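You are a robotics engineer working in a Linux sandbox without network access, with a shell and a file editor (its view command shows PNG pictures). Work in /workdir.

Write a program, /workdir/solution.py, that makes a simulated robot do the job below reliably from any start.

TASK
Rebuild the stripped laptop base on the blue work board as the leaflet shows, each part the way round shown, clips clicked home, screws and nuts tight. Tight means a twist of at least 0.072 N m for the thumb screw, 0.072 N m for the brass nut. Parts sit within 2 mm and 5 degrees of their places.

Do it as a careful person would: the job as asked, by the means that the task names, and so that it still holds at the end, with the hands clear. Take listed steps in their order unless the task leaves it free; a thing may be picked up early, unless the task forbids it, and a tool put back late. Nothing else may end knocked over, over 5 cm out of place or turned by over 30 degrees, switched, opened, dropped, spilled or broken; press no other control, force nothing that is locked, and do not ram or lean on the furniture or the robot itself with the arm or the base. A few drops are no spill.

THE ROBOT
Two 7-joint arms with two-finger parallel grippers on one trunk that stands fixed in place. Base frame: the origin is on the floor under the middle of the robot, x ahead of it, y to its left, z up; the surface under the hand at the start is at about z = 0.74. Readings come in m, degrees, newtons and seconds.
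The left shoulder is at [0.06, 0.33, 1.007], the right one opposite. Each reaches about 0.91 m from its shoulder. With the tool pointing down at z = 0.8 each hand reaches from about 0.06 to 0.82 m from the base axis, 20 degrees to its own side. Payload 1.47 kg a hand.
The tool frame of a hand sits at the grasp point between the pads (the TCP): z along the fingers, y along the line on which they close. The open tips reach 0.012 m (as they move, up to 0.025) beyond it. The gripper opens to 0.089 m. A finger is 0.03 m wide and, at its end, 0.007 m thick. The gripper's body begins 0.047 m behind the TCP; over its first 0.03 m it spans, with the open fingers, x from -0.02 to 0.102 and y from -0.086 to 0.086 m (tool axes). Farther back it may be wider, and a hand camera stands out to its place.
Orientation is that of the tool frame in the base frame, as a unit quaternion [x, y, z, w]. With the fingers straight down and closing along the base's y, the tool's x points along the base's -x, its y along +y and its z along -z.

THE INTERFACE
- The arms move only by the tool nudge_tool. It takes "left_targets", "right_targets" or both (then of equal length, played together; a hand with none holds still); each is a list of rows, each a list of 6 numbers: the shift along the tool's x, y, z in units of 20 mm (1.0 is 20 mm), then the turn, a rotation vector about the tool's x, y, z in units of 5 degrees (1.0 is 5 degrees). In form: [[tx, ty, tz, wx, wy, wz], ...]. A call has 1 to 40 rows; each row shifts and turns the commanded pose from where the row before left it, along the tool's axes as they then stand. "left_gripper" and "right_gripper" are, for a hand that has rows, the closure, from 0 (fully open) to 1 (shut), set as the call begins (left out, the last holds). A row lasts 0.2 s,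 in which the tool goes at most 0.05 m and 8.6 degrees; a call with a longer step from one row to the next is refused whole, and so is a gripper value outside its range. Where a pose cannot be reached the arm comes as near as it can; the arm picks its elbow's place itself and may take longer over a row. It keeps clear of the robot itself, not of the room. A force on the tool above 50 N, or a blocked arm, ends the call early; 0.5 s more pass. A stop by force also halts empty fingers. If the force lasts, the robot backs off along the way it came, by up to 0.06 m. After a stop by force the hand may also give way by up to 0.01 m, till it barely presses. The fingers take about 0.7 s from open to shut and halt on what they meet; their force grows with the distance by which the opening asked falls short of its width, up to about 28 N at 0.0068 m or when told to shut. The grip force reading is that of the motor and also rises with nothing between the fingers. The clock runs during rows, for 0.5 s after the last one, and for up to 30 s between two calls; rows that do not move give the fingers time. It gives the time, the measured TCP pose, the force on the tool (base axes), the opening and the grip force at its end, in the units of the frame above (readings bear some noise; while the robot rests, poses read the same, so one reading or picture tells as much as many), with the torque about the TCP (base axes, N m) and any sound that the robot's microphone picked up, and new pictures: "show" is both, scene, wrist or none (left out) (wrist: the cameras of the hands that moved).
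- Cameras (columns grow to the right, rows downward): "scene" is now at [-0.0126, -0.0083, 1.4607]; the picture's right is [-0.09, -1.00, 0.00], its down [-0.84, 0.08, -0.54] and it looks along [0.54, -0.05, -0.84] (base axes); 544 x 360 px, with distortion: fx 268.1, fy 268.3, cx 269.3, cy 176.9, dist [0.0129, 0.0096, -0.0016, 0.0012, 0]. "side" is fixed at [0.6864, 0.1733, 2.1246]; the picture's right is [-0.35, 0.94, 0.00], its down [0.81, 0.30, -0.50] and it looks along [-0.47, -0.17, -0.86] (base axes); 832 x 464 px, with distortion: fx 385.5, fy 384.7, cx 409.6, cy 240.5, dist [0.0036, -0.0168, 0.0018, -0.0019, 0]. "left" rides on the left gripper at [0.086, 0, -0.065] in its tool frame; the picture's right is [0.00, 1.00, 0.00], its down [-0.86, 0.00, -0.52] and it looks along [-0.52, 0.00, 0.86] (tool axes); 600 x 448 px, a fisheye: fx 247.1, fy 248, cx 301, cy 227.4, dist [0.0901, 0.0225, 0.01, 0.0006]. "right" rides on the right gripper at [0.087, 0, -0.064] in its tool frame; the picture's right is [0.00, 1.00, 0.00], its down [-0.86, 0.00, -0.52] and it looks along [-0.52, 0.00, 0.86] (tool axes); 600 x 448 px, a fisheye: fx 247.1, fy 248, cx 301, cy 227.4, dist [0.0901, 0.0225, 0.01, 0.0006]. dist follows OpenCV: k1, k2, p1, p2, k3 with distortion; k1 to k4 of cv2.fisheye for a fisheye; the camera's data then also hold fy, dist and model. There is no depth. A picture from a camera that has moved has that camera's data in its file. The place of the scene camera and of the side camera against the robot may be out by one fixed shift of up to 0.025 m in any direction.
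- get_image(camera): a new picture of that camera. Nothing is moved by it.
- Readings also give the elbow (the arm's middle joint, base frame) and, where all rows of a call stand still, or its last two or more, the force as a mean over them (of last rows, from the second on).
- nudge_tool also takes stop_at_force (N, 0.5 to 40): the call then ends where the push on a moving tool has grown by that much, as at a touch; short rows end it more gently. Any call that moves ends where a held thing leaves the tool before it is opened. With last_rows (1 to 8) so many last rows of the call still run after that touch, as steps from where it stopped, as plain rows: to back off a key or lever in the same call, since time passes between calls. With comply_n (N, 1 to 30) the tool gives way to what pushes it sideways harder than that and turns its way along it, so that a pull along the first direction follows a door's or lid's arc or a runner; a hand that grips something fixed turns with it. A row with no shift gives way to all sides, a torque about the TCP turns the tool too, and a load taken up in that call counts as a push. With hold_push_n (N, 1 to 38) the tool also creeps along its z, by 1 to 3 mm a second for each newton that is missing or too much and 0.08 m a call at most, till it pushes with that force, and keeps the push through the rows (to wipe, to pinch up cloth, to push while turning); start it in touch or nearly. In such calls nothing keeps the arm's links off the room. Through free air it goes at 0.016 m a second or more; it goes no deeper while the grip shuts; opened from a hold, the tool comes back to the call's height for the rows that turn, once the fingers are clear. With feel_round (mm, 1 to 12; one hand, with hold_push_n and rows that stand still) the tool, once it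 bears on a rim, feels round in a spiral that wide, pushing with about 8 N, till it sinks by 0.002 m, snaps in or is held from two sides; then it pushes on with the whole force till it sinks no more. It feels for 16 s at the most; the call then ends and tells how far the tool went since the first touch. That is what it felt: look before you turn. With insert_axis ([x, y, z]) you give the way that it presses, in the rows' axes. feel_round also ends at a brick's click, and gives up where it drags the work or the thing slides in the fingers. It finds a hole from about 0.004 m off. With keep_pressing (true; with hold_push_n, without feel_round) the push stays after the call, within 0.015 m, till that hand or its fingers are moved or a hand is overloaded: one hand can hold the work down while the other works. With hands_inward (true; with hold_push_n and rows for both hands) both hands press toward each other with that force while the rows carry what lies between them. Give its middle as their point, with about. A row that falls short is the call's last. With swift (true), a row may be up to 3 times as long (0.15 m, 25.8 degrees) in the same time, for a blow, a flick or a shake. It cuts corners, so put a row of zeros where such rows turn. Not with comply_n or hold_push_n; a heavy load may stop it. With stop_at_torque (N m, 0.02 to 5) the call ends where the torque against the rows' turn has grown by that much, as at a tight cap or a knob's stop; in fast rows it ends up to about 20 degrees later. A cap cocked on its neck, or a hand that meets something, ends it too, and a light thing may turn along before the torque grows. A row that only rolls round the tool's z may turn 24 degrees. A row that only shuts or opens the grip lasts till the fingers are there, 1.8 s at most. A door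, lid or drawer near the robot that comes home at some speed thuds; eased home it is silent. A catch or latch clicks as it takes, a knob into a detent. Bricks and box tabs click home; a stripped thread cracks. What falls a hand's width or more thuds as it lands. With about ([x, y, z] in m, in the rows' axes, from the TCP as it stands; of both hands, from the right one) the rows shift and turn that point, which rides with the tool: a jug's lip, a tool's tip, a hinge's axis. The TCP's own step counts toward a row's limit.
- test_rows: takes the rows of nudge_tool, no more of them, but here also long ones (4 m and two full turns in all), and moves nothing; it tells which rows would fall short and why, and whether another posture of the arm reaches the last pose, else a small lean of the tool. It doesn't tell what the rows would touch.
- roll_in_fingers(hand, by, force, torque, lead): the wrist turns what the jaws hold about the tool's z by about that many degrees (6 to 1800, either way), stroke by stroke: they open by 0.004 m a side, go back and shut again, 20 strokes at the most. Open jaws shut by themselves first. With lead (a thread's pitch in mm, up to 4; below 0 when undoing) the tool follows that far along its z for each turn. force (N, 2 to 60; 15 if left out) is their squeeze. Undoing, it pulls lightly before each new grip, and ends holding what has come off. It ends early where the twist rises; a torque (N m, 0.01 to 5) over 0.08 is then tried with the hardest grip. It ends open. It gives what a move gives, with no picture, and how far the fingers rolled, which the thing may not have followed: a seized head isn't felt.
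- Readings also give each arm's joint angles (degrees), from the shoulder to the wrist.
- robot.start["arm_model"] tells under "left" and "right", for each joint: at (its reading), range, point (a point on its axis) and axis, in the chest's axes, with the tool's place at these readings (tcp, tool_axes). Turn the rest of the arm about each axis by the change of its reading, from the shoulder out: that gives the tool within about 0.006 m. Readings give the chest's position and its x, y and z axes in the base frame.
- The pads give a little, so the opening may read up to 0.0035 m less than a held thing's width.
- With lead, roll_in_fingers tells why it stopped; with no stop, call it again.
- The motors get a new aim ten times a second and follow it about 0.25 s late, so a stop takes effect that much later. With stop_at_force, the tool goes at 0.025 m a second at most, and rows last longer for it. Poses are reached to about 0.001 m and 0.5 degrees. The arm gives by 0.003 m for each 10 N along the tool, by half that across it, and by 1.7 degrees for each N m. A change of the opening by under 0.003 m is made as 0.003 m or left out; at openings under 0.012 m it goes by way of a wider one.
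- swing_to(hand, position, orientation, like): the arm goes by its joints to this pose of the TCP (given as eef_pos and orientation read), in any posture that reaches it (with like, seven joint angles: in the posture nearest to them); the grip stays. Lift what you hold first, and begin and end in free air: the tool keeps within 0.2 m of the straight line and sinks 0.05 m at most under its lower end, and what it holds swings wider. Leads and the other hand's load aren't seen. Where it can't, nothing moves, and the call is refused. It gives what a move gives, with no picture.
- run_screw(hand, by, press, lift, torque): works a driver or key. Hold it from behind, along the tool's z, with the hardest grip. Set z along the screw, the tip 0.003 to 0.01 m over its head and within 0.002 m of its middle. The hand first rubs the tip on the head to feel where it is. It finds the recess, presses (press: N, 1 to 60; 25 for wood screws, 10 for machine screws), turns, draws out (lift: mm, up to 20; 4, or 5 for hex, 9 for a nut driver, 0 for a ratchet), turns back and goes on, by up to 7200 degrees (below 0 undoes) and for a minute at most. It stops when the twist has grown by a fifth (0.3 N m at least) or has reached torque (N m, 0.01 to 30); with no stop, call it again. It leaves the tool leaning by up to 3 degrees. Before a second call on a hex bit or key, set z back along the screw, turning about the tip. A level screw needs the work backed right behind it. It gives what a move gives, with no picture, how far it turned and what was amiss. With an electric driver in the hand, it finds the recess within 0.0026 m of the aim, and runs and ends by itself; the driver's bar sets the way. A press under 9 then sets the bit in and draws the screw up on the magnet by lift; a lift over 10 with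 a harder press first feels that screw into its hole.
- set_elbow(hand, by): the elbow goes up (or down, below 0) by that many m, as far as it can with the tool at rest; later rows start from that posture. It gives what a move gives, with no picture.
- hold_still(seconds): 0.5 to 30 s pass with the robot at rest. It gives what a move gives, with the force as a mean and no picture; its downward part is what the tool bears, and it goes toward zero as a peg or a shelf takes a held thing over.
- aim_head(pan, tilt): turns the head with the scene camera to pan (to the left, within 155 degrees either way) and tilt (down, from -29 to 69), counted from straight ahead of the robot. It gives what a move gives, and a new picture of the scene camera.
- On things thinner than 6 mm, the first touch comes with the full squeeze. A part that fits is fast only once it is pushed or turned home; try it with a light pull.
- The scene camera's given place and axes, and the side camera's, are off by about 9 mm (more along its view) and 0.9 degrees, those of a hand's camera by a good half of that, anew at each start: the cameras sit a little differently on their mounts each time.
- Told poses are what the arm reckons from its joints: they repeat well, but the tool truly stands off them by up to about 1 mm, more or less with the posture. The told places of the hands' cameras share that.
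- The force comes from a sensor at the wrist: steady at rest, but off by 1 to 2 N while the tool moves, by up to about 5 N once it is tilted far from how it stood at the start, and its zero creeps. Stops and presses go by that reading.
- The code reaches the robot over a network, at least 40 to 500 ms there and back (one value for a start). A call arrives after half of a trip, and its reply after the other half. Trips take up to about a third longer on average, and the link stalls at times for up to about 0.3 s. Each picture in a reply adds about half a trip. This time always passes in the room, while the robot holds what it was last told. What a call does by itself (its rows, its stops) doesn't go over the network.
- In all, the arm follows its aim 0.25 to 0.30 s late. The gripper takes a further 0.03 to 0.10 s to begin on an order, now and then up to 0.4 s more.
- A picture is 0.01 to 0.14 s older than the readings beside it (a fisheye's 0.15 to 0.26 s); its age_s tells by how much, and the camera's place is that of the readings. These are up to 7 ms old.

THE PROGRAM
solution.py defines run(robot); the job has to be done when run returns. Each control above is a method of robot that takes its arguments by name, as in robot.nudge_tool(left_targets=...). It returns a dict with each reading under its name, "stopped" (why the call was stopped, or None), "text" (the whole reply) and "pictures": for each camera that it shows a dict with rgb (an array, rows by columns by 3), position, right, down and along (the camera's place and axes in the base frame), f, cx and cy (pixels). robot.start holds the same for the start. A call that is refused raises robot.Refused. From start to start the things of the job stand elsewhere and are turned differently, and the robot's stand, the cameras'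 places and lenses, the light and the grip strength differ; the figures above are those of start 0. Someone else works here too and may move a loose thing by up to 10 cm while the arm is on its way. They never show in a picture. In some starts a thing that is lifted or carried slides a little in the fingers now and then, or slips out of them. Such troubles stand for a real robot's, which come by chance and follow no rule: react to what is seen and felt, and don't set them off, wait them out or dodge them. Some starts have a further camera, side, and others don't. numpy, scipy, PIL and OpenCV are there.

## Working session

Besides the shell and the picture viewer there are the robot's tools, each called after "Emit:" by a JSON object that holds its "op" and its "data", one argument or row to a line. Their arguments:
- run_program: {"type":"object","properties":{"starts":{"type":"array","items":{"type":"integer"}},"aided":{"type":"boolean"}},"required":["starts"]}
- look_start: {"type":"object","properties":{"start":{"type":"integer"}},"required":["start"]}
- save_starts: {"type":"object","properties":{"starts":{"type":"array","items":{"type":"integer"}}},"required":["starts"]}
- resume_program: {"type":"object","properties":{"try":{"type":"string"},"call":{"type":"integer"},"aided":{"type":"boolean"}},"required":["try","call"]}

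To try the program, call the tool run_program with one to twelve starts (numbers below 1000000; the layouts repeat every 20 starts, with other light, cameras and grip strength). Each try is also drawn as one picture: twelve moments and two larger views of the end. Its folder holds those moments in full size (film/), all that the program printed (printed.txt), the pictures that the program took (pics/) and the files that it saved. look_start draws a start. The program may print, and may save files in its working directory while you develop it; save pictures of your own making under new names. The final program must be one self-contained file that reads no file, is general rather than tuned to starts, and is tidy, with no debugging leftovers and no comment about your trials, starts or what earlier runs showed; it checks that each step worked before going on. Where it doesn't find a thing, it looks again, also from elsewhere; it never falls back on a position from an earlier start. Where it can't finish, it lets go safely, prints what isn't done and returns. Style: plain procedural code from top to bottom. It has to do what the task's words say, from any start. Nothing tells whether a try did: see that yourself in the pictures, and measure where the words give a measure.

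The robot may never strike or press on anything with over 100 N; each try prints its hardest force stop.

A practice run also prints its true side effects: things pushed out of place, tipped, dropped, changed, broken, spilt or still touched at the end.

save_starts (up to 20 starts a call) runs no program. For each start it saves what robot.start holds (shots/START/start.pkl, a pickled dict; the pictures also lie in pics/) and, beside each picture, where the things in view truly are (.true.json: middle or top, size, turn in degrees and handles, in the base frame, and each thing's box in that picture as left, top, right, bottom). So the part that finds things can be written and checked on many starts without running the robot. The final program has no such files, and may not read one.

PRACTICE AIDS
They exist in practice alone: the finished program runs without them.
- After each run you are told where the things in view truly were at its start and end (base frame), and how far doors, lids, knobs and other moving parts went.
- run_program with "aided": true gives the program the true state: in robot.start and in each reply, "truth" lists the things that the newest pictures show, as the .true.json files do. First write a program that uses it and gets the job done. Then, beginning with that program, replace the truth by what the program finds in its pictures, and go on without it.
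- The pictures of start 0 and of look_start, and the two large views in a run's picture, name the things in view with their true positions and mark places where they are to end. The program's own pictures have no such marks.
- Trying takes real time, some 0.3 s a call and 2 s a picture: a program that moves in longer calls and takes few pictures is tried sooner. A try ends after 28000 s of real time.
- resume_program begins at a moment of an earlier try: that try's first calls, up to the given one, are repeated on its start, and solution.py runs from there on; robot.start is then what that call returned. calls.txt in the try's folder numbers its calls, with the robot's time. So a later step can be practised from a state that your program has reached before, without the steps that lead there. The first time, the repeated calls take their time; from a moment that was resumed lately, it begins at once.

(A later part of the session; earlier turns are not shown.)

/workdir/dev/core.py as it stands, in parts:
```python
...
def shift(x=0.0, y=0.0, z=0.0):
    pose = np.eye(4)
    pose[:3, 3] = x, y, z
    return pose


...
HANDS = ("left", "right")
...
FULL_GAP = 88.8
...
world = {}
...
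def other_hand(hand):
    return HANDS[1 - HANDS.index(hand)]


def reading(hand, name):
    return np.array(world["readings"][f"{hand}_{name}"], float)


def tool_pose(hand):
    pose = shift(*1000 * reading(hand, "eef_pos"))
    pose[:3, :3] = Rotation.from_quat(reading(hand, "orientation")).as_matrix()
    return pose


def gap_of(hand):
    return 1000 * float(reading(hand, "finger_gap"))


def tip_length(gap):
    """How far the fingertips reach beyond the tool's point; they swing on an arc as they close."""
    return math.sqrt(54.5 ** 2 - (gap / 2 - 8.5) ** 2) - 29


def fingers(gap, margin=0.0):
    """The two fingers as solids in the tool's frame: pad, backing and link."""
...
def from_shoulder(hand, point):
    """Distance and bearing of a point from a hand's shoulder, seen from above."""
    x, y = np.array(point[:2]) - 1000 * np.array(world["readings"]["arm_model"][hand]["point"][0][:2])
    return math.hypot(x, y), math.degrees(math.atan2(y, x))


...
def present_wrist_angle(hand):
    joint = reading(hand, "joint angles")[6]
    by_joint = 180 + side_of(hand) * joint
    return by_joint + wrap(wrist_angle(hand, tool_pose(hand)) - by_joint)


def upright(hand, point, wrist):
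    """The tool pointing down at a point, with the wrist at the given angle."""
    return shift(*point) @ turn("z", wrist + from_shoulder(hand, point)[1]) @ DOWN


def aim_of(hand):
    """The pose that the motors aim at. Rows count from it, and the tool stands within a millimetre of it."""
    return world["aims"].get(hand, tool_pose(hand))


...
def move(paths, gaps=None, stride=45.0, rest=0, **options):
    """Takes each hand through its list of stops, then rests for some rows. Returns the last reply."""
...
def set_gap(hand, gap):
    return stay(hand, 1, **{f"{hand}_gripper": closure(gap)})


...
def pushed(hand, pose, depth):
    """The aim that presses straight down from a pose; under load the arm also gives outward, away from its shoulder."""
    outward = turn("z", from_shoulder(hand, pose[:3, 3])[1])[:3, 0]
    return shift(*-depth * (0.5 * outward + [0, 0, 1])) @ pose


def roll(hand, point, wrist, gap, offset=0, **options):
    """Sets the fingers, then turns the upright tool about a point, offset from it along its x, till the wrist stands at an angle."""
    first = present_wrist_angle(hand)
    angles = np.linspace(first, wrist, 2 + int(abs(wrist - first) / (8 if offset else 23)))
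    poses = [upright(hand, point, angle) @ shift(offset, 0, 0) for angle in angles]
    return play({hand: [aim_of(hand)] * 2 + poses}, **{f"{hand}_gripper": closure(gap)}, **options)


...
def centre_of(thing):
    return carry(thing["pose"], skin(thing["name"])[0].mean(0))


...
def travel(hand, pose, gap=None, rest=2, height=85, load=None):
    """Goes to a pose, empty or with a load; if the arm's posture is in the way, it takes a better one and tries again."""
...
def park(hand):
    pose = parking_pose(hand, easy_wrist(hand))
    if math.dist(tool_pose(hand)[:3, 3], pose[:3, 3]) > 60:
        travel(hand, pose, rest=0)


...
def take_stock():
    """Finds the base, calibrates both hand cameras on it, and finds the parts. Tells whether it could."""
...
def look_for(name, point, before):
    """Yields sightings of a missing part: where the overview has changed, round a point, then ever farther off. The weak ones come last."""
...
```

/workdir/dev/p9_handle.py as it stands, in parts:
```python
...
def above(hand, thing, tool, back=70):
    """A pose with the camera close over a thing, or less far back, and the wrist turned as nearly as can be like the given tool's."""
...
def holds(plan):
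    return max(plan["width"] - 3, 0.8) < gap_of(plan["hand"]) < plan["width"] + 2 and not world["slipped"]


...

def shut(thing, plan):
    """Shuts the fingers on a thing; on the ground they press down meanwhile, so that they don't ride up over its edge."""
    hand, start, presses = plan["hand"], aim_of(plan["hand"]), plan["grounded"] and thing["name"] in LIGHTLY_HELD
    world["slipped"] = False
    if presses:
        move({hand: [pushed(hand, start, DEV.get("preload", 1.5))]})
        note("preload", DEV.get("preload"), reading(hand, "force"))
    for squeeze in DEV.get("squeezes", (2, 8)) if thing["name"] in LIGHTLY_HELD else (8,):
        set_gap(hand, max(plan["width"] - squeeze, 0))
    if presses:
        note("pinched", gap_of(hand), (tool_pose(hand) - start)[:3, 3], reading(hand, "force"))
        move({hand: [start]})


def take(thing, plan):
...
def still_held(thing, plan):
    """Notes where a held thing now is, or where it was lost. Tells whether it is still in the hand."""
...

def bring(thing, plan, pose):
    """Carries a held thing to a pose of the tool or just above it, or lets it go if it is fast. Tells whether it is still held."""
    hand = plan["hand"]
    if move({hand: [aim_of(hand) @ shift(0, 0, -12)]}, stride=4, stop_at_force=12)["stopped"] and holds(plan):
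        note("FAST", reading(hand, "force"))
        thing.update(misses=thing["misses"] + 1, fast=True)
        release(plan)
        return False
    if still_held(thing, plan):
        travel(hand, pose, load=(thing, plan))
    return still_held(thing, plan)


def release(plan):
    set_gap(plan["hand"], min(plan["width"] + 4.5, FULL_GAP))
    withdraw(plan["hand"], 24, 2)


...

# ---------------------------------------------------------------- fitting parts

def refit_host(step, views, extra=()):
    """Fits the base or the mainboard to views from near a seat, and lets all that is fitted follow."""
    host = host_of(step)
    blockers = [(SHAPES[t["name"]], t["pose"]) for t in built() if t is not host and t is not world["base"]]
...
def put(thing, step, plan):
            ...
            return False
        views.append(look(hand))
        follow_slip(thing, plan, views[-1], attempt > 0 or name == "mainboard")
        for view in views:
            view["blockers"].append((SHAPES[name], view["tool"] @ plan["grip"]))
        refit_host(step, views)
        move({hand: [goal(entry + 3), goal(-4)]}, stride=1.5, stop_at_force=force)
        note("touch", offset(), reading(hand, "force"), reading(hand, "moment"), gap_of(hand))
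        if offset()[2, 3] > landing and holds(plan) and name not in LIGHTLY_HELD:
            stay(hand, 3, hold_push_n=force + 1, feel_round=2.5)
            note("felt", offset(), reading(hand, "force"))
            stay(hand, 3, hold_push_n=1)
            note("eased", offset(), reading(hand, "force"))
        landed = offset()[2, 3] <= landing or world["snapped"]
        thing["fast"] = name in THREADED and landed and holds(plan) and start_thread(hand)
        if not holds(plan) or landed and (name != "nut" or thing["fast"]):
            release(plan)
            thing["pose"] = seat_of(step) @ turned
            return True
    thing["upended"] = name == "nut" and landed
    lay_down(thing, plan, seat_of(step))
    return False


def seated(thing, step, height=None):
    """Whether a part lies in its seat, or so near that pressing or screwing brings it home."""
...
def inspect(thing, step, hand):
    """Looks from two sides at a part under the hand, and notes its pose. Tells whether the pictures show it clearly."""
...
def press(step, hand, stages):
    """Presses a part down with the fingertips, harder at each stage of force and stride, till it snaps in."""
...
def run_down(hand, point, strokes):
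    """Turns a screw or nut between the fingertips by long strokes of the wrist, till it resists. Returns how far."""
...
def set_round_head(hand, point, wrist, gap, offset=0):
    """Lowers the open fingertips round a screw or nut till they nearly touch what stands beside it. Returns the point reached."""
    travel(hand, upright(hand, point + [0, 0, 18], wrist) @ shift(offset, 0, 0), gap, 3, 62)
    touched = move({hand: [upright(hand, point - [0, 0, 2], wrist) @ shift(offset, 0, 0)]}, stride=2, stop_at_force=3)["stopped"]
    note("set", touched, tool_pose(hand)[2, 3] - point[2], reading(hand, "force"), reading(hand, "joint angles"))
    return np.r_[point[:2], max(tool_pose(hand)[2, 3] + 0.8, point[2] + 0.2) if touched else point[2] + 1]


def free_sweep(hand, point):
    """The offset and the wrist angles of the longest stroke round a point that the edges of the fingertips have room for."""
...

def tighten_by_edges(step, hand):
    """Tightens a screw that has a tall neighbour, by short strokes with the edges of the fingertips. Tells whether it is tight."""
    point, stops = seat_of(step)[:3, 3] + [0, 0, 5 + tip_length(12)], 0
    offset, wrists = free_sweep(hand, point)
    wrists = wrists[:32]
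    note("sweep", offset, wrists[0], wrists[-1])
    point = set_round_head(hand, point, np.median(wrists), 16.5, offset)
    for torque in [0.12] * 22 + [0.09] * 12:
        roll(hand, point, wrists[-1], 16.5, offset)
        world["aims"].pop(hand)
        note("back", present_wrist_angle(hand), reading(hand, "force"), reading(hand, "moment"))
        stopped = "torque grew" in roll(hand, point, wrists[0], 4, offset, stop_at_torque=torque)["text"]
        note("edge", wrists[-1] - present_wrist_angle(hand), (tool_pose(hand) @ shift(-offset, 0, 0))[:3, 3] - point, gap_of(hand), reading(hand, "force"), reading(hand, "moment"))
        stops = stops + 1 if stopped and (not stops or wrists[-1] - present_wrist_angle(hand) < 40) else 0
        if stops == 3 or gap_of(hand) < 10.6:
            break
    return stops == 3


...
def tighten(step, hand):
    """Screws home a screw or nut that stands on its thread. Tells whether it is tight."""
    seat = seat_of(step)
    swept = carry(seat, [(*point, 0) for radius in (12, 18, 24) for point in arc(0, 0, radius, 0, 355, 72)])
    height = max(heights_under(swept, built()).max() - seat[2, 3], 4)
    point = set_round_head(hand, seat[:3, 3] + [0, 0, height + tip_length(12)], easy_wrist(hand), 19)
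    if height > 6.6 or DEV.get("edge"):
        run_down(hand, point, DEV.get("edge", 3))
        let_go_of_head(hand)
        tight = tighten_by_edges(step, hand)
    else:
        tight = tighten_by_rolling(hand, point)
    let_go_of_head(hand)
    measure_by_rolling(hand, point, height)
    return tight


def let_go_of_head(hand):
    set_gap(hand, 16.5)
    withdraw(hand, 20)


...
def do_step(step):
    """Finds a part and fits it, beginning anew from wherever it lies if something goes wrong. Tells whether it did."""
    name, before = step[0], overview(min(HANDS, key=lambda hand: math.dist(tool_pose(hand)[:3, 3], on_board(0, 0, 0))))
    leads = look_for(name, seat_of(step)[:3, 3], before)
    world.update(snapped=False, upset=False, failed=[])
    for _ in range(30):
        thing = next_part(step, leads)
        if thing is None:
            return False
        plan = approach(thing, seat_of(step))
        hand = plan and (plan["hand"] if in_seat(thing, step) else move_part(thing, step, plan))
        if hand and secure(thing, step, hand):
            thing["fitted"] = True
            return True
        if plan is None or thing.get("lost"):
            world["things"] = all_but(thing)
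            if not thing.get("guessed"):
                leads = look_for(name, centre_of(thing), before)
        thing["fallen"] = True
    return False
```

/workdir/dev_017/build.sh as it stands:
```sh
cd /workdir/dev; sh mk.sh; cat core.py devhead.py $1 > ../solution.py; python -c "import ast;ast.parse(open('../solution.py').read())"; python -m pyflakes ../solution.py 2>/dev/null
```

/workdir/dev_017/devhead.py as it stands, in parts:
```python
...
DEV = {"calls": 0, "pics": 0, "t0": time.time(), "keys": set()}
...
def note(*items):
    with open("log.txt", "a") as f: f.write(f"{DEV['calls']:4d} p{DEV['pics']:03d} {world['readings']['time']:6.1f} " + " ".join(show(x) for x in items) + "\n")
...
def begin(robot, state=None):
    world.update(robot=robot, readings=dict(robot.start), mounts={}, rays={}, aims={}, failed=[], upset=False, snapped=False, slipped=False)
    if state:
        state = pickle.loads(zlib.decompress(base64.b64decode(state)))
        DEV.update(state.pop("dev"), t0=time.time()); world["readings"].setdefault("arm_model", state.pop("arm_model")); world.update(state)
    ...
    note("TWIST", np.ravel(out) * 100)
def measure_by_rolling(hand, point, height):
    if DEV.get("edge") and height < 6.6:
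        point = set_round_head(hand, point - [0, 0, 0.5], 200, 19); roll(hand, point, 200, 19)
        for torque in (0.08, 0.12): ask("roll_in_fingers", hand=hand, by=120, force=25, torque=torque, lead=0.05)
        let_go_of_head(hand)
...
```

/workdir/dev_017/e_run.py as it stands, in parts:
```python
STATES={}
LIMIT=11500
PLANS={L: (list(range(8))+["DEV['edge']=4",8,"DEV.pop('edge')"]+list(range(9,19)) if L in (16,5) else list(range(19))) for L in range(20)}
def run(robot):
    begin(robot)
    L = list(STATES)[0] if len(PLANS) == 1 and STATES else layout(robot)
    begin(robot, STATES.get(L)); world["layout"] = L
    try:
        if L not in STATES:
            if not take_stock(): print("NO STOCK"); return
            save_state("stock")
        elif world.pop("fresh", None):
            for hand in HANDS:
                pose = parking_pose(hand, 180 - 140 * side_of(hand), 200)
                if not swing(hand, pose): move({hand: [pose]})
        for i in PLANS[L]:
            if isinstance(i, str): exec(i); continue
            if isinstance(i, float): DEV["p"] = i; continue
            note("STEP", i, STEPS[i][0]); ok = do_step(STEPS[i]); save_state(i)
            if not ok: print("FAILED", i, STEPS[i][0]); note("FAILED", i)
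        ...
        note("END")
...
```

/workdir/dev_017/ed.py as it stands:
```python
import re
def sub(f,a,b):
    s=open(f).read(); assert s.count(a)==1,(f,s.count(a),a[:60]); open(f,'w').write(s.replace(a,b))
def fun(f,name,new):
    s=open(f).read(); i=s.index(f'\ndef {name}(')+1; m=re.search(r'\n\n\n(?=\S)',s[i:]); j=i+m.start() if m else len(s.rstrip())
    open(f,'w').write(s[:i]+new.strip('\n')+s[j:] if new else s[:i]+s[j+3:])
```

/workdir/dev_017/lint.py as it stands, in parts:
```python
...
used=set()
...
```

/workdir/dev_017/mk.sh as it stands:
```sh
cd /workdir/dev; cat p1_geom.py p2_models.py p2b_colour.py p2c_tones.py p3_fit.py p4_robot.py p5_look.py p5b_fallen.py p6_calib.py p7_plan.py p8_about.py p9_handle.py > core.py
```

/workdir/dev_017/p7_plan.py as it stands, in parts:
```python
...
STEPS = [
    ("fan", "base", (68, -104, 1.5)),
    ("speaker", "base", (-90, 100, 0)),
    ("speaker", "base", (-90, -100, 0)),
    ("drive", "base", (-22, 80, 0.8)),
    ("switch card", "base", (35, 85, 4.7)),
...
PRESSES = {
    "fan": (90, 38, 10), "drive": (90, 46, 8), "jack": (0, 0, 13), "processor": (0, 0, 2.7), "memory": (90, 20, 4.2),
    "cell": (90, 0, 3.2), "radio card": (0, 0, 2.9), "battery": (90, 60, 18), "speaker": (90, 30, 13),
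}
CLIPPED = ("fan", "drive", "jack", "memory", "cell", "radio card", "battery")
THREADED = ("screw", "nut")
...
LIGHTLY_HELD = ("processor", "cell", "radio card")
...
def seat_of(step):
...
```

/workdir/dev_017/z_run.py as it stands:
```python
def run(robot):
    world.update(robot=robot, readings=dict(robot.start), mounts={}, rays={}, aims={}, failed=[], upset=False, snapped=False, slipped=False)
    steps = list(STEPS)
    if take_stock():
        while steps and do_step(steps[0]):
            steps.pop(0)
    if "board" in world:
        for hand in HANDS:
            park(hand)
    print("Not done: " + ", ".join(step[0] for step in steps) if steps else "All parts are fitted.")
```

```bash
cd /workdir/dev; cat > e1.py <<'E'
from ed import *
f='p9_handle.py'
fun(f,'shut','''
def shut(thing, plan):
    """Shuts the fingers on a thing; on the ground they press down meanwhile, so that they don't ride up over its edge."""
    hand, start, presses = plan["hand"], aim_of(plan["hand"]), plan["grounded"] and thing["name"] in LIGHTLY_HELD
    world["slipped"] = False
    if presses:
        move({hand: [pushed(hand, start, 1.5)]})
        note("preload", reading(hand, "force"))
    for squeeze in (2, 8) if thing["name"] in LIGHTLY_HELD else (8,):
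        set_gap(hand, max(plan["width"] - squeeze, 0))
    if presses:
        note("pinched", gap_of(hand), (tool_pose(hand) - start)[:3, 3], reading(hand, "force"))
        move({hand: [start]})
''')
fun(f,'bring','''
def bring(thing, plan, pose):
    """Carries a held thing to a pose of the tool or just above it, or lets it go if it is fast. Tells whether it is still held."""
    hand, start = plan["hand"], aim_of(plan["hand"])
    heaviest = min(reading(hand, "force")[2], 0) - (8 if thing["name"] == "battery" else 3.5)
    stopped = move({hand: [start @ shift(0, 0, -12)]}, stride=4, stop_at_force=12)["stopped"]
    if holds(plan) and (stopped or reading(hand, "force")[2] < heaviest):
        note("FAST", reading(hand, "force"))
        move({hand: [start]}, stride=3)
        thing.update(misses=thing["misses"] + 1, fast=True)
        release(plan)
        return False
    if still_held(thing, plan):
        travel(hand, pose, load=(thing, plan))
    return still_held(thing, plan)
''')
sub(f,'''        if offset()[2, 3] > landing and holds(plan) and name not in LIGHTLY_HELD:''','''        if (offset()[2, 3] > landing or attempt and name in THREADED) and holds(plan) and name not in LIGHTLY_HELD:''')
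sub(f,'''landed and (name != "nut" or thing["fast"]):''','''landed and (name not in THREADED or thing["fast"]):''')
fun(f,'tighten_by_edges','''
def twist_at(hand, offset):
    """The torque with which a screw, offset from the tool's point along its x, resists the fingers."""
    return reading(hand, "moment")[2] + np.cross(offset / 1000 * tool_pose(hand)[:3, 0], reading(hand, "force"))[2]


def tighten_by_edges(step, hand):
    """Tightens a screw that has a tall neighbour, by short strokes with the edges of the fingertips. Tells whether it is tight.

    A tight screw stops a stroke early, or the fingers slip round it and stay twisted. If they climb off it, the strokes get shorter."""
    head, point, resisted = seat_of(step)[:3, 3] + [0, 0, 5 + tip_length(12)], None, []
    offset, wrists = free_sweep(hand, head)
    note("sweep", offset, wrists[0], wrists[-1])
    while len(wrists) > 9 and len(resisted) < 36 and sum(resisted[-7:]) < 5:
        if point is None:
            point = set_round_head(hand, head, np.median(wrists), 16.5, offset)
        roll(hand, point, wrists[-1], 16.5, offset)
        world["aims"].pop(hand)
        untwisted = twist_at(hand, offset)
        note("back", present_wrist_angle(hand), reading(hand, "force"), reading(hand, "moment"))
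        stopped = "torque grew" in roll(hand, point, wrists[0], 4, offset, stop_at_torque=0.12)["text"]
        note("edge", wrists[-1] - present_wrist_angle(hand), (tool_pose(hand) @ shift(-offset, 0, 0))[:3, 3] - point, gap_of(hand), reading(hand, "force"), reading(hand, "moment"))
        if gap_of(hand) < 10.6:
            let_go_of_head(hand)
            point, wrists = None, wrists[3:-3]
        elif stopped:
            resisted.append(wrists[-1] - present_wrist_angle(hand) < 40)
        else:
            resisted.append(len(resisted) > 13 and twist_at(hand, offset) > untwisted + 0.055)
    return sum(resisted) >= 3
''')
sub(f,'''    if height > 6.6 or DEV.get("edge"):
        run_down(hand, point, DEV.get("edge", 3))''','''    if height > 6.6:
        run_down(hand, point, 3)''')
sub(f,'''    measure_by_rolling(hand, point, height)
''','')
fun(f,'secure','''
def screw_home(thing, step, hand, fast):
    """Tightens a screw or nut, if need be once more with the nearer hand. Tells whether it is tight, or else still in its seat."""
    nearer = min(HANDS, key=lambda hand: from_shoulder(hand, seat_of(step)[:3, 3])[0])
    for hand in (hand, nearer):
        if tighten(step, hand):
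            return True
        note("NOT TIGHT")
        park(other_hand(nearer))
        travel(nearer, above(nearer, thing, upright(nearer, centre_of(thing), 180), 5), FULL_GAP)
        if not (inspect(thing, step, nearer) and seated(thing, step) or fast):
            return False
    world["doubts"].append(step)
    return True


def secure(thing, step, hand):
    """Looks whether a part is in its seat, and presses or screws it home. Tells whether it is home."""
    name, fast = thing["name"], thing.pop("fast", False)
    if not (fast and name in THREADED or inspect(thing, step, hand) and seated(thing, step)):
        return False
    if name in THREADED:
        return screw_home(thing, step, hand, fast)
    if name in CLIPPED:
        if not world["snapped"]:
            press(step, hand, ((26, 3), (38, 2), (40, 4)))
        thing["loose_in_seat"] = not (world["snapped"] or fast and seated(thing, step, 1))
    elif name in PRESSES and not seated(thing, step, 1):
        press(step, hand, ((8, 2),))
        thing["loose_in_seat"] = not (inspect(thing, step, hand) and seated(thing, step, 1.6))
    return not thing.get("loose_in_seat")
''')
sub(f,'''    leads = look_for(name, seat_of(step)[:3, 3], before)
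    world.update(snapped=False, upset=False, failed=[])
    for _ in range(30):''','''    leads, deadline = look_for(name, seat_of(step)[:3, 3], before), world["readings"]["time"] + PATIENCE
    world.update(snapped=False, upset=False, failed=[])
    while world["readings"]["time"] < deadline:''')
sub(f,'''# ---------------------------------------------------------------- fitting parts
''','''# ---------------------------------------------------------------- fitting parts

PATIENCE = 1000  # seconds for one part

''')
sub('devhead.py','''def measure_by_rolling(hand, point, height):''','''def measure_by_rolling_unused(hand, point, height):''')
sub('devhead.py','''failed=[], upset=False, snapped=False, slipped=False)
    if state:''','''failed=[], doubts=[], upset=False, snapped=False, slipped=False)
    if state:''')
open('z_run.py','w').write('''

def run(robot):
    world.update(robot=robot, readings=dict(robot.start), mounts={}, rays={}, aims={}, failed=[], doubts=[],
                 upset=False, snapped=False, slipped=False)
    steps = list(STEPS)
    if take_stock():
        while steps and do_step(steps[0]):
            steps.pop(0)
    if "board" in world:
        for hand in HANDS:
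            park(hand)
    for step in world["doubts"]:
        print(f"A {step[0]} is in its seat, but could not be felt to be tight.")
    print("Not done: " + ", ".join(step[0] for step in steps) if steps else "All parts are fitted.")
''')
E
python e1.py; sh mk.sh; cat p7_plan.py
```

```text
# ---------------------------------------------------------------- what goes where, and how it is held

# The leaflet's steps: each part, what it is fitted to, and its place there.
STEPS = [
    ("fan", "base", (68, -104, 1.5)),
    ("speaker", "base", (-90, 100, 0)),
    ("speaker", "base", (-90, -100, 0)),
    ("drive", "base", (-22, 80, 0.8)),
    ("switch card", "base", (35, 85, 4.7)),
    ("port card", "base", (-25, 134, 4.7)),
    ("jack", "base", (36.3, 138.5, 0)),
    ("mainboard", "base", (-18, -58, 7)),
    ("screw", "mainboard", (-46, 80, 1.6)),
    ("screw", "mainboard", (46, -8, 1.6)),
    ("processor", "mainboard", (10, -34, 4.6)),
    ("heat sink", "mainboard", (10, -34, 9)),
    ("nut", "mainboard", (10, -6, 10.6)),
    ("nut", "mainboard", (10, -62, 10.6)),
    ("memory", "mainboard", (24, 38, 4.6)),
    ("memory", "mainboard", (-28, 38, 4.6)),
    ("cell", "mainboard", (-32, -59, 3.6)),
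    ("radio card", "mainboard", (-34, -26, 4.6)),
    ("battery", "base", (76, 34, 0)),
]

# How a part is lowered: the height of its guides or pegs over the seat, the force that ends the way down,
# and the greatest height over the seat at which it is let go.
ENTRIES = {
    "fan": (10, 9, 1.5), "speaker": (9, 7, 1.5), "drive": (5, 9, 2.6), "switch card": (6, 7, 1.5), "port card": (6, 7, 1.5),
    "jack": (4.5, 9, 3), "mainboard": (8, 7, 1.8), "screw": (6, 4, 3.2), "processor": (6, 4, 7), "heat sink": (14, 5, 2.6),
    "nut": (7.5, 4, 4.2), "memory": (3, 6, 1.8), "cell": (4.5, 4, 5), "radio card": (3.5, 4, 3.5), "battery": (7, 9, 2.6),
}

# Grips in the part's frame, the best first: x, y and height of the fingertips, bearing of the closing line, width.
GRIPS = {
    "fan": [(0, 0, 6, 90, 56)],
    "speaker": [(0, y, z, 0, 16) for z in (5.5, 8.5) for y in (0, 7, -7)] + [(0, 0, 9.7, 90, 48)],
    "drive": [(0, 0, 2.5, 90, 54), (0, 0, 4.5, 90, 54)],
    "switch card": [(0, 0, 3.2, 0, 14)],
    "port card": [(0, 4, 2.8, 90, 14)],
    "jack": [(-6, 0, 6, 90, 16), (0, -9, 7.8, 0, 14), (-10, 0, 6, 90, 16)],
    "mainboard": [(10, -34, 9.2, 90, 59)],
    "screw": [(0, 0, 6, 0, 12.3)],
    "processor": [(0, 0, -1, 0, 35)],
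    "heat sink": [(1.5, 0, 2, 90, 5.8)],
    "nut": [(0, 0, 4, 0, 12.4)],
    "memory": [(0, y, 0.3, 0, 30) for y in (0, 8, -8)],
    "cell": [(0, 3, -0.3, 0, 20)],
    "radio card": [(0, 0, -0.3, 90, 30)],
    "battery": [(0, y, 9, 0, 48) for y in (0, 15, -15)],
}

# The turns about its upright axis with which a part fits equally well, with room for the fingers.
TURNS = {"speaker": (0, 180), "switch card": (0, 180), "screw": range(0, 360, 30), "nut": range(0, 360, 30)}

# Where the fingertips press a part home: bearing of the closing line, gap, and height of the part's top.
# The drive is pressed at its edges only.
PRESSES = {
    "fan": (90, 38, 10), "drive": (90, 46, 8), "jack": (0, 0, 13), "processor": (0, 0, 2.7), "memory": (90, 20, 4.2),
    "cell": (90, 0, 3.2), "radio card": (0, 0, 2.9), "battery": (90, 60, 18), "speaker": (90, 30, 13),
}

CLIPPED = ("fan", "drive", "jack", "memory", "cell", "radio card", "battery")

THREADED = ("screw", "nut")

# Parts that are held too lightly to be rubbed about on their seats.
LIGHTLY_HELD = ("processor", "cell", "radio card")

# Parts that may be dragged along under the fingertips.
DRAGGED = ("speaker", "port card", "jack", "screw", "processor", "nut", "memory", "cell", "radio card")

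# The parts that lie on pads at first, and how far above the board that keeps them.
RESTS = {"mainboard": 14, "heat sink": 0, "memory": 8, "port card": 8, "switch card": 8, "processor": 8, "radio card": 8, "cell": 8}

# In a hand-over, how far a thing's top stands out of the one hand, and how much of that the other takes.
OFFERED, TAKEN = 5.0, 3.8


def on_board(x, y, z):
    return carry(world["board"]["pose"], [x, y, z])


def host_of(step):
    return next(thing for thing in built() if thing["name"] == step[1])


def seat_of(step):
    return host_of(step)["pose"] @ shift(*step[2])


def all_but(thing):
    return [other for other in world["things"] if other is not thing]


@functools.cache
def finger_points(width, gap, margin):
    """Points on the space that the fingers sweep as they close from a gap to a width: under their tips, then higher up."""
    xs = np.linspace(-15 - margin, 15 + margin, 13)
    ys = np.linspace(width / 2 + 1, gap / 2 + 7 + margin, 6)
    tip = tip_length(width)
    points = [(x, y, tip) for x in xs for y in ys] + [(x, y, tip - back) for x in xs[[0, -1]] for y in ys for back in (5, 10, 20, 30)]
    return np.array([(x, side * y, z) for x, y, z in points + [(102, 30, -45), (0, 86, -45)] for side in (1, -1)])


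def fingertip_points(width, gap):
    return finger_points(width, gap, 0)[:2 * 13 * 6]


def crowding(tool, width, gap, tops):
    """A cost for fingers that would come down on or close to something."""
    cost = 0.0
    for margin, weight in ((0.5, 30), (2.5, 2)):
        points = carry(tool, finger_points(width, gap, margin))
        depths = tops(points) + 0.2 - points[:, 2]
        cost += weight * (np.clip(depths.max(), 0, 1) + np.mean(np.clip(depths, 0, 4)))
    return cost


def strain(hand, tool):
    """A cost for a pose at or beyond the limits of an arm, near the other arm's shoulder, or with the camera near the leaflet."""
    distance, across = (from_shoulder(whose, tool[:3, 3] - 150 * tool[:3, 2] * [1, 1, 0])[0] for whose in (hand, other_hand(hand)))
    beyond = carry(inverse(world["board"]["pose"]) @ tool, [110, 0, -65])[0] - 200
    twist = abs(wrist_angle(hand, tool) - 180)
    return (2 * max(distance - REACH, 0) + 0.02 * max(distance - 600, 0) + 0.04 * max(230 - distance, 0) + 0.15 * max(220 - across, 0)
            + 5 * max(twist - 168, 0) + 0.06 * max(twist - 140, 0) + max(beyond, 0))


def effort(hand, tool):
    return strain(hand, tool) + abs(wrist_angle(hand, tool) - present_wrist_angle(hand)) / 90


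def setbacks(tool, gap):
    """A cost for a grip that is like those that have failed."""
    cost = 0
    for failed, failed_gap in world["failed"]:
        distance = math.dist(tool[:3, 3], failed[:3, 3])
        if distance < 13 and abs(tool[:3, 1] @ failed[:3, 1]) > 0.93:
            cost += 10 if distance < 2.5 and gap > failed_gap - 0.5 else 7
    return cost


def grip_pose(grip, flip):
    """The tool's pose in the frame of the part that it holds."""
    x, y, tip, bearing, width = grip
    return shift(x, y, tip + tip_length(width - 1)) @ turn("z", bearing + 90 + flip) @ DOWN


def best_turn(name, hand, seat, held, wrist):
    """The cost and the turn of the best way for a hand to bring a part on to its seat."""
    ends = {angle: seat @ turn("z", angle) @ held for angle in TURNS.get(name, (0,))}
    return min((strain(hand, end) + abs(wrist_angle(hand, end) - wrist) / 90, angle) for angle, end in ends.items())


def upright_plans(thing, seat, hand):
    """Ways to take a thing from above: to put it on its seat, or else to move it to where it is better had."""
    name = thing["name"]
    spins = range(0, 360, 30) if name in ROUND else [0]
    for angle, (rank, grip), flip in itertools.product(spins, enumerate(GRIPS[name]), (0, 180)):
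        pose, held = thing["pose"] @ turn("z", angle), grip_pose(grip, flip)
        cost = best_turn(name, hand, seat, held, wrist_angle(hand, pose @ held))[0]
        yield {"pose": pose, "held": held, "width": grip[4], "purpose": "put" if cost < 25 else "move", "cost": min(cost, 25) + 0.6 * rank}


def square_axes(thing):
    """The tool's axes, in a thing's frame, for each way to come from above and square to the thing's sides."""
    down = -laid_flat(thing["name"], thing["pose"])[2, :3]
    on_end = abs(down[2]) > 0.5
    first = frame([0, 0, 0], down, [1, 0, 0] if on_end else [0, 0, -1])
    return [first @ turn("z", angle) for angle in range(0, 360, 30 if on_end and thing["name"] in ROUND else 90)]


def handing_plans(thing):
    """Ways to take an overturned thing so that its top stays free for the other hand; of a thin thing, one end does."""
    name = thing["name"]
    for axes, rise in itertools.product(square_axes(thing), (-1, 0.3, 2.2, OFFERED - 0.8, 8.5)):
        corners = corners_of(SHAPES[name], inverse(axes))
        bottom, height = corners[:, 2].max(), np.ptp(corners[:, 2])
        held, met = (corners[corners[:, 2] < bottom - rise - over] for over in (1.1, -0.3))
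        if rise > height * (0.45 if name in ROUND else 0.65) or np.ptp(met[:, 1]) > min(np.ptp(held[:, 1]) + 0.8, FULL_GAP - 4):
            continue
        width, y = np.ptp(held[:, 1]), (held[:, 1].min() + held[:, 1].max()) / 2
        face = held[np.abs(held[:, 1] - y) > width / 2 - 0.5, 0]
        middle, xs = (face.min() + face.max()) / 2, []
        if axes[2, 2] > 0.5 and rise == OFFERED - 0.8:
            xs = [middle]
        elif axes[2, 2] > 0.5 and height < OFFERED:
            xs = [middle + 17, middle - 17]
        elif axes[2, 0] < -0.5 and np.ptp(corners[:, 0]) > OFFERED + 3:
            xs = [corners[:, 0].min() + OFFERED + 15]
        for x in xs:
            yield {"pose": thing["pose"], "held": axes @ shift(x, y, bottom - rise - tip_length(width - 1)), "width": width,
                   "purpose": "hand over", "cost": abs(rise - min(2.2, height - 4)) / 3}


def pinch(points, x, tip):
    """Fingers close on a thing's points, given in their axes. Returns their gap's middle and width and a cost for a poor hold, or None."""
    held, met = (points[(np.abs(points[:, 0] - x) < 15 + more) & (points[:, 2] < tip + more)] for more in (-0.8, 0.4))
    if len(held) < 4 or not 4 < np.ptp(met[:, 1]) < min(np.ptp(held[:, 1]) + 0.8, FULL_GAP - 4):
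        return None
    width, y = np.ptp(held[:, 1]), (held[:, 1].min() + held[:, 1].max()) / 2
    touches = [held[side * (held[:, 1] - y) > width / 2 - 0.4] for side in (1, -1)]
    low, high = np.max([touch.min(0) for touch in touches], 0), np.min([touch.max(0) for touch in touches], 0)
    if low[0] > high[0] + 1 or low[2] > high[2] + 0.3 * width:
        return None
    return y, width, 4 * max(low[2] - tip + 3, 0) + 0.3 * abs(np.clip(0, low[0], high[0])) + 0.15 * abs(x)


def moving_plans(thing):
    """Ways to take a thing as it lies, just to move it. If it is tilted, the tool may stand more upright than the thing."""
    edges = [edge for solid in SHAPES[thing["name"]] if not solid["printed"] for edge in solid["edges"]]
    rim = np.concatenate([np.linspace(start, end, 2 + int(math.dist(start, end) / 2)) for start, end, *_ in edges])
    down = -thing["pose"][2, :3]
    for square in square_axes(thing):
        for share in (0, 0.5, 1) if square[:3, 2] @ down < 0.99 else (0,):
            axes = frame(skin(thing["name"])[0].mean(0), share * down + (1 - share) * square[:3, 2], square[:3, 0])
            points = carry(inverse(axes), rim)
            for x, rise in itertools.product((0, 6, -6, 10, -10, 13, -13, 17, -17), (-1, 0.3, 1.3, 2.5, 4.2, 6, 7.7, 9.4, 11)):
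                tip = points[np.abs(points[:, 0] - x) < 15, 2].max(initial=-99) - rise
                if hold := pinch(points, x, tip):
                    y, width, cost = hold
                    yield {"pose": thing["pose"], "held": axes @ shift(x, y, tip - tip_length(width - 1)), "width": width,
                           "purpose": "move", "cost": 27 + cost + 2 * share + 0.2 * abs(rise - 2)}


def rate_plan(plan, tops):
    """A plan made complete: with the best opening, and with the fingertips on the ground if they come that near to it."""
    tips = carry(plan["tool"], fingertip_points(plan["width"], plan["width"] + 4))
    sunk = np.percentile(tops(tips) - tips[:, 2], 70)
    grounded = -0.8 < sunk < 2.2
    tool, rated_gaps = shift(0, 0, sunk * grounded) @ plan["tool"], []
    for play_room, extra in ((9, 0), (6, 0.7), (3.5, 2.5)):
        gap = min(plan["width"] + play_room, FULL_GAP)
        crowded = crowding(shift(0, 0, 0.8 * grounded) @ tool, plan["width"], gap, tops)
        rated_gaps.append((plan["cost"] + extra + crowded + setbacks(tool, gap) + 1.5 * max(sunk, 0) * grounded, gap, crowded))
    cost, gap, crowded = min(rated_gaps)
    return {**plan, "tool": tool, "held": inverse(plan["pose"]) @ tool, "cost": cost, "gap": gap, "grounded": grounded, "crowded": crowded > 15}


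def plan_grasp(thing, seat, hands):
    """The best way to take a thing, with room for the fingers, or None."""
    name, plans, best = thing["name"], [], None
    others = [] if name in ("heat sink", "mainboard") else [*handing_plans(thing), *moving_plans(thing)]
    for hand in hands:
        onward = min(strain(other_hand(hand), upright(other_hand(hand), seat[:3, 3], 180)), 40) * (name in THREADED)
        for plan in others + (list(upright_plans(thing, seat, hand)) if tilt_of(thing["pose"]) < 45 else []):
            tool = plan["pose"] @ plan["held"]
            cost = plan["cost"] + effort(hand, tool) + onward * (plan["purpose"] == "hand over")
            plans.append({**plan, "hand": hand, "tool": tool, "cost": cost})
    tops = terrain(all_but(thing), middle_of(name, thing["pose"]) + [[130], [-130]], [0])[0]
    for plan in sorted(plans, key=lambda plan: plan["cost"]):
        if best and plan["cost"] > best["cost"]:
            break
        plan = rate_plan(plan, tops)
        best = plan if best is None or plan["cost"] < best["cost"] else best
    return best


def underside(thing):
    """Points all over the lower surface of a thing as it lies."""
    points, faces, _ = skin(thing["name"])
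    return carry(thing["pose"], points[unit(faces) @ thing["pose"][2, :3] < -0.3])


def plan_drag(thing, hand):
    """Where to set the shut fingertips on a thing, and the shift that takes it to more room without climbing over anything."""
    ways = np.array([[length * turn("z", bearing)[:3, 0] for length in range(0, 61, 6)] for bearing in range(0, 360, 15)])

    def depths(points, margin):
        moved = ways[:, :, None] + np.expand_dims(points, (-3, -4))
        return highest_near(moved, all_but(thing), margin) - moved[..., 2]

    middle, tips, touches = middle_of(thing["name"], thing["pose"]), fingertip_points(-2, 0), []
    for wrist, offset in itertools.product(range(40, 321, 20), (0, 9, -9)):
        tool = upright(hand, middle, wrist) @ shift(offset, 0, 0)
        touches.append(shift(0, 0, heights_under(carry(tool, tips), [thing]).max() - carry(tool, tips)[0, 2]) @ tool)
    sunk = depths(underside(thing), 0).max(-1)
    sunk -= max(sunk[0, 0], 0)
    climbs = np.maximum(sunk - np.minimum.accumulate(np.maximum(sunk, -6), 1) - 1, 0)
    crowds = np.clip(depths(underside(thing), 11) - np.minimum(sunk, 0)[..., None], 0, 5).mean(-1)
    rubs = np.maximum(depths(np.array([carry(tool, tips[::3]) for tool in touches]), 2).max(-1) + 0.5, 0)
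    costs = 3 * np.maximum.accumulate(climbs + rubs, -1) + 2 * crowds + 0.02 * np.linalg.norm(ways, axis=-1)
    costs += 0.3 * np.array([effort(hand, tool) + setbacks(tool, 0) for tool in touches])[:, None, None]
    touch, bearing, length = np.unravel_index(costs[..., 2:].argmin(), costs[..., 2:].shape)
    return touches[touch], ways[bearing, length + 2]


def free_place(thing, hand, seat):
    """A point on the board with room round it for a thing and the fingers, within reach of both hands and near a seat."""
    hulls = [cv2.convexHull(corners_of(solids_of(other), other["pose"])[:, :2].astype(np.float32)) for other in all_but(thing)]
    needed = 35 + max(solid["radius"] + np.linalg.norm(solid["middle"][:2]) for solid in SHAPES[thing["name"]])

    def cost(point):
        room = min(-cv2.pointPolygonTest(hull, tuple(point[:2]), True) for hull in hulls)
        strains = [strain(h, upright(h, point, 180)) for h in HANDS]
        return max(needed - room, 0) + strains[HANDS.index(hand)] + min(sum(strains), 15) + 0.03 * math.dist(point, seat[:3, 3])

    return min((on_board(x, y, -3) for x in range(-165, 91, 15) for y in range(-390, 400, 15)), key=cost)
```

```bash
cd /workdir/dev; python mkrun.py ALL 11000 && sh build.sh e_run.py; python lint.py ../solution.py; rm -rf ../dev_018; mkdir ../dev_018; cp p*.py z_run.py devhead.py ../dev_018/; df -h /workdir | tail -1
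```

```text
unused globals: ['TRUE_NAMES', 'fake_flip', 'measure_by_rolling_unused', 'measure_twist', 'pinch_trials', 'show_underside']
/dev/vda        252G   12G   71G  14% /
```

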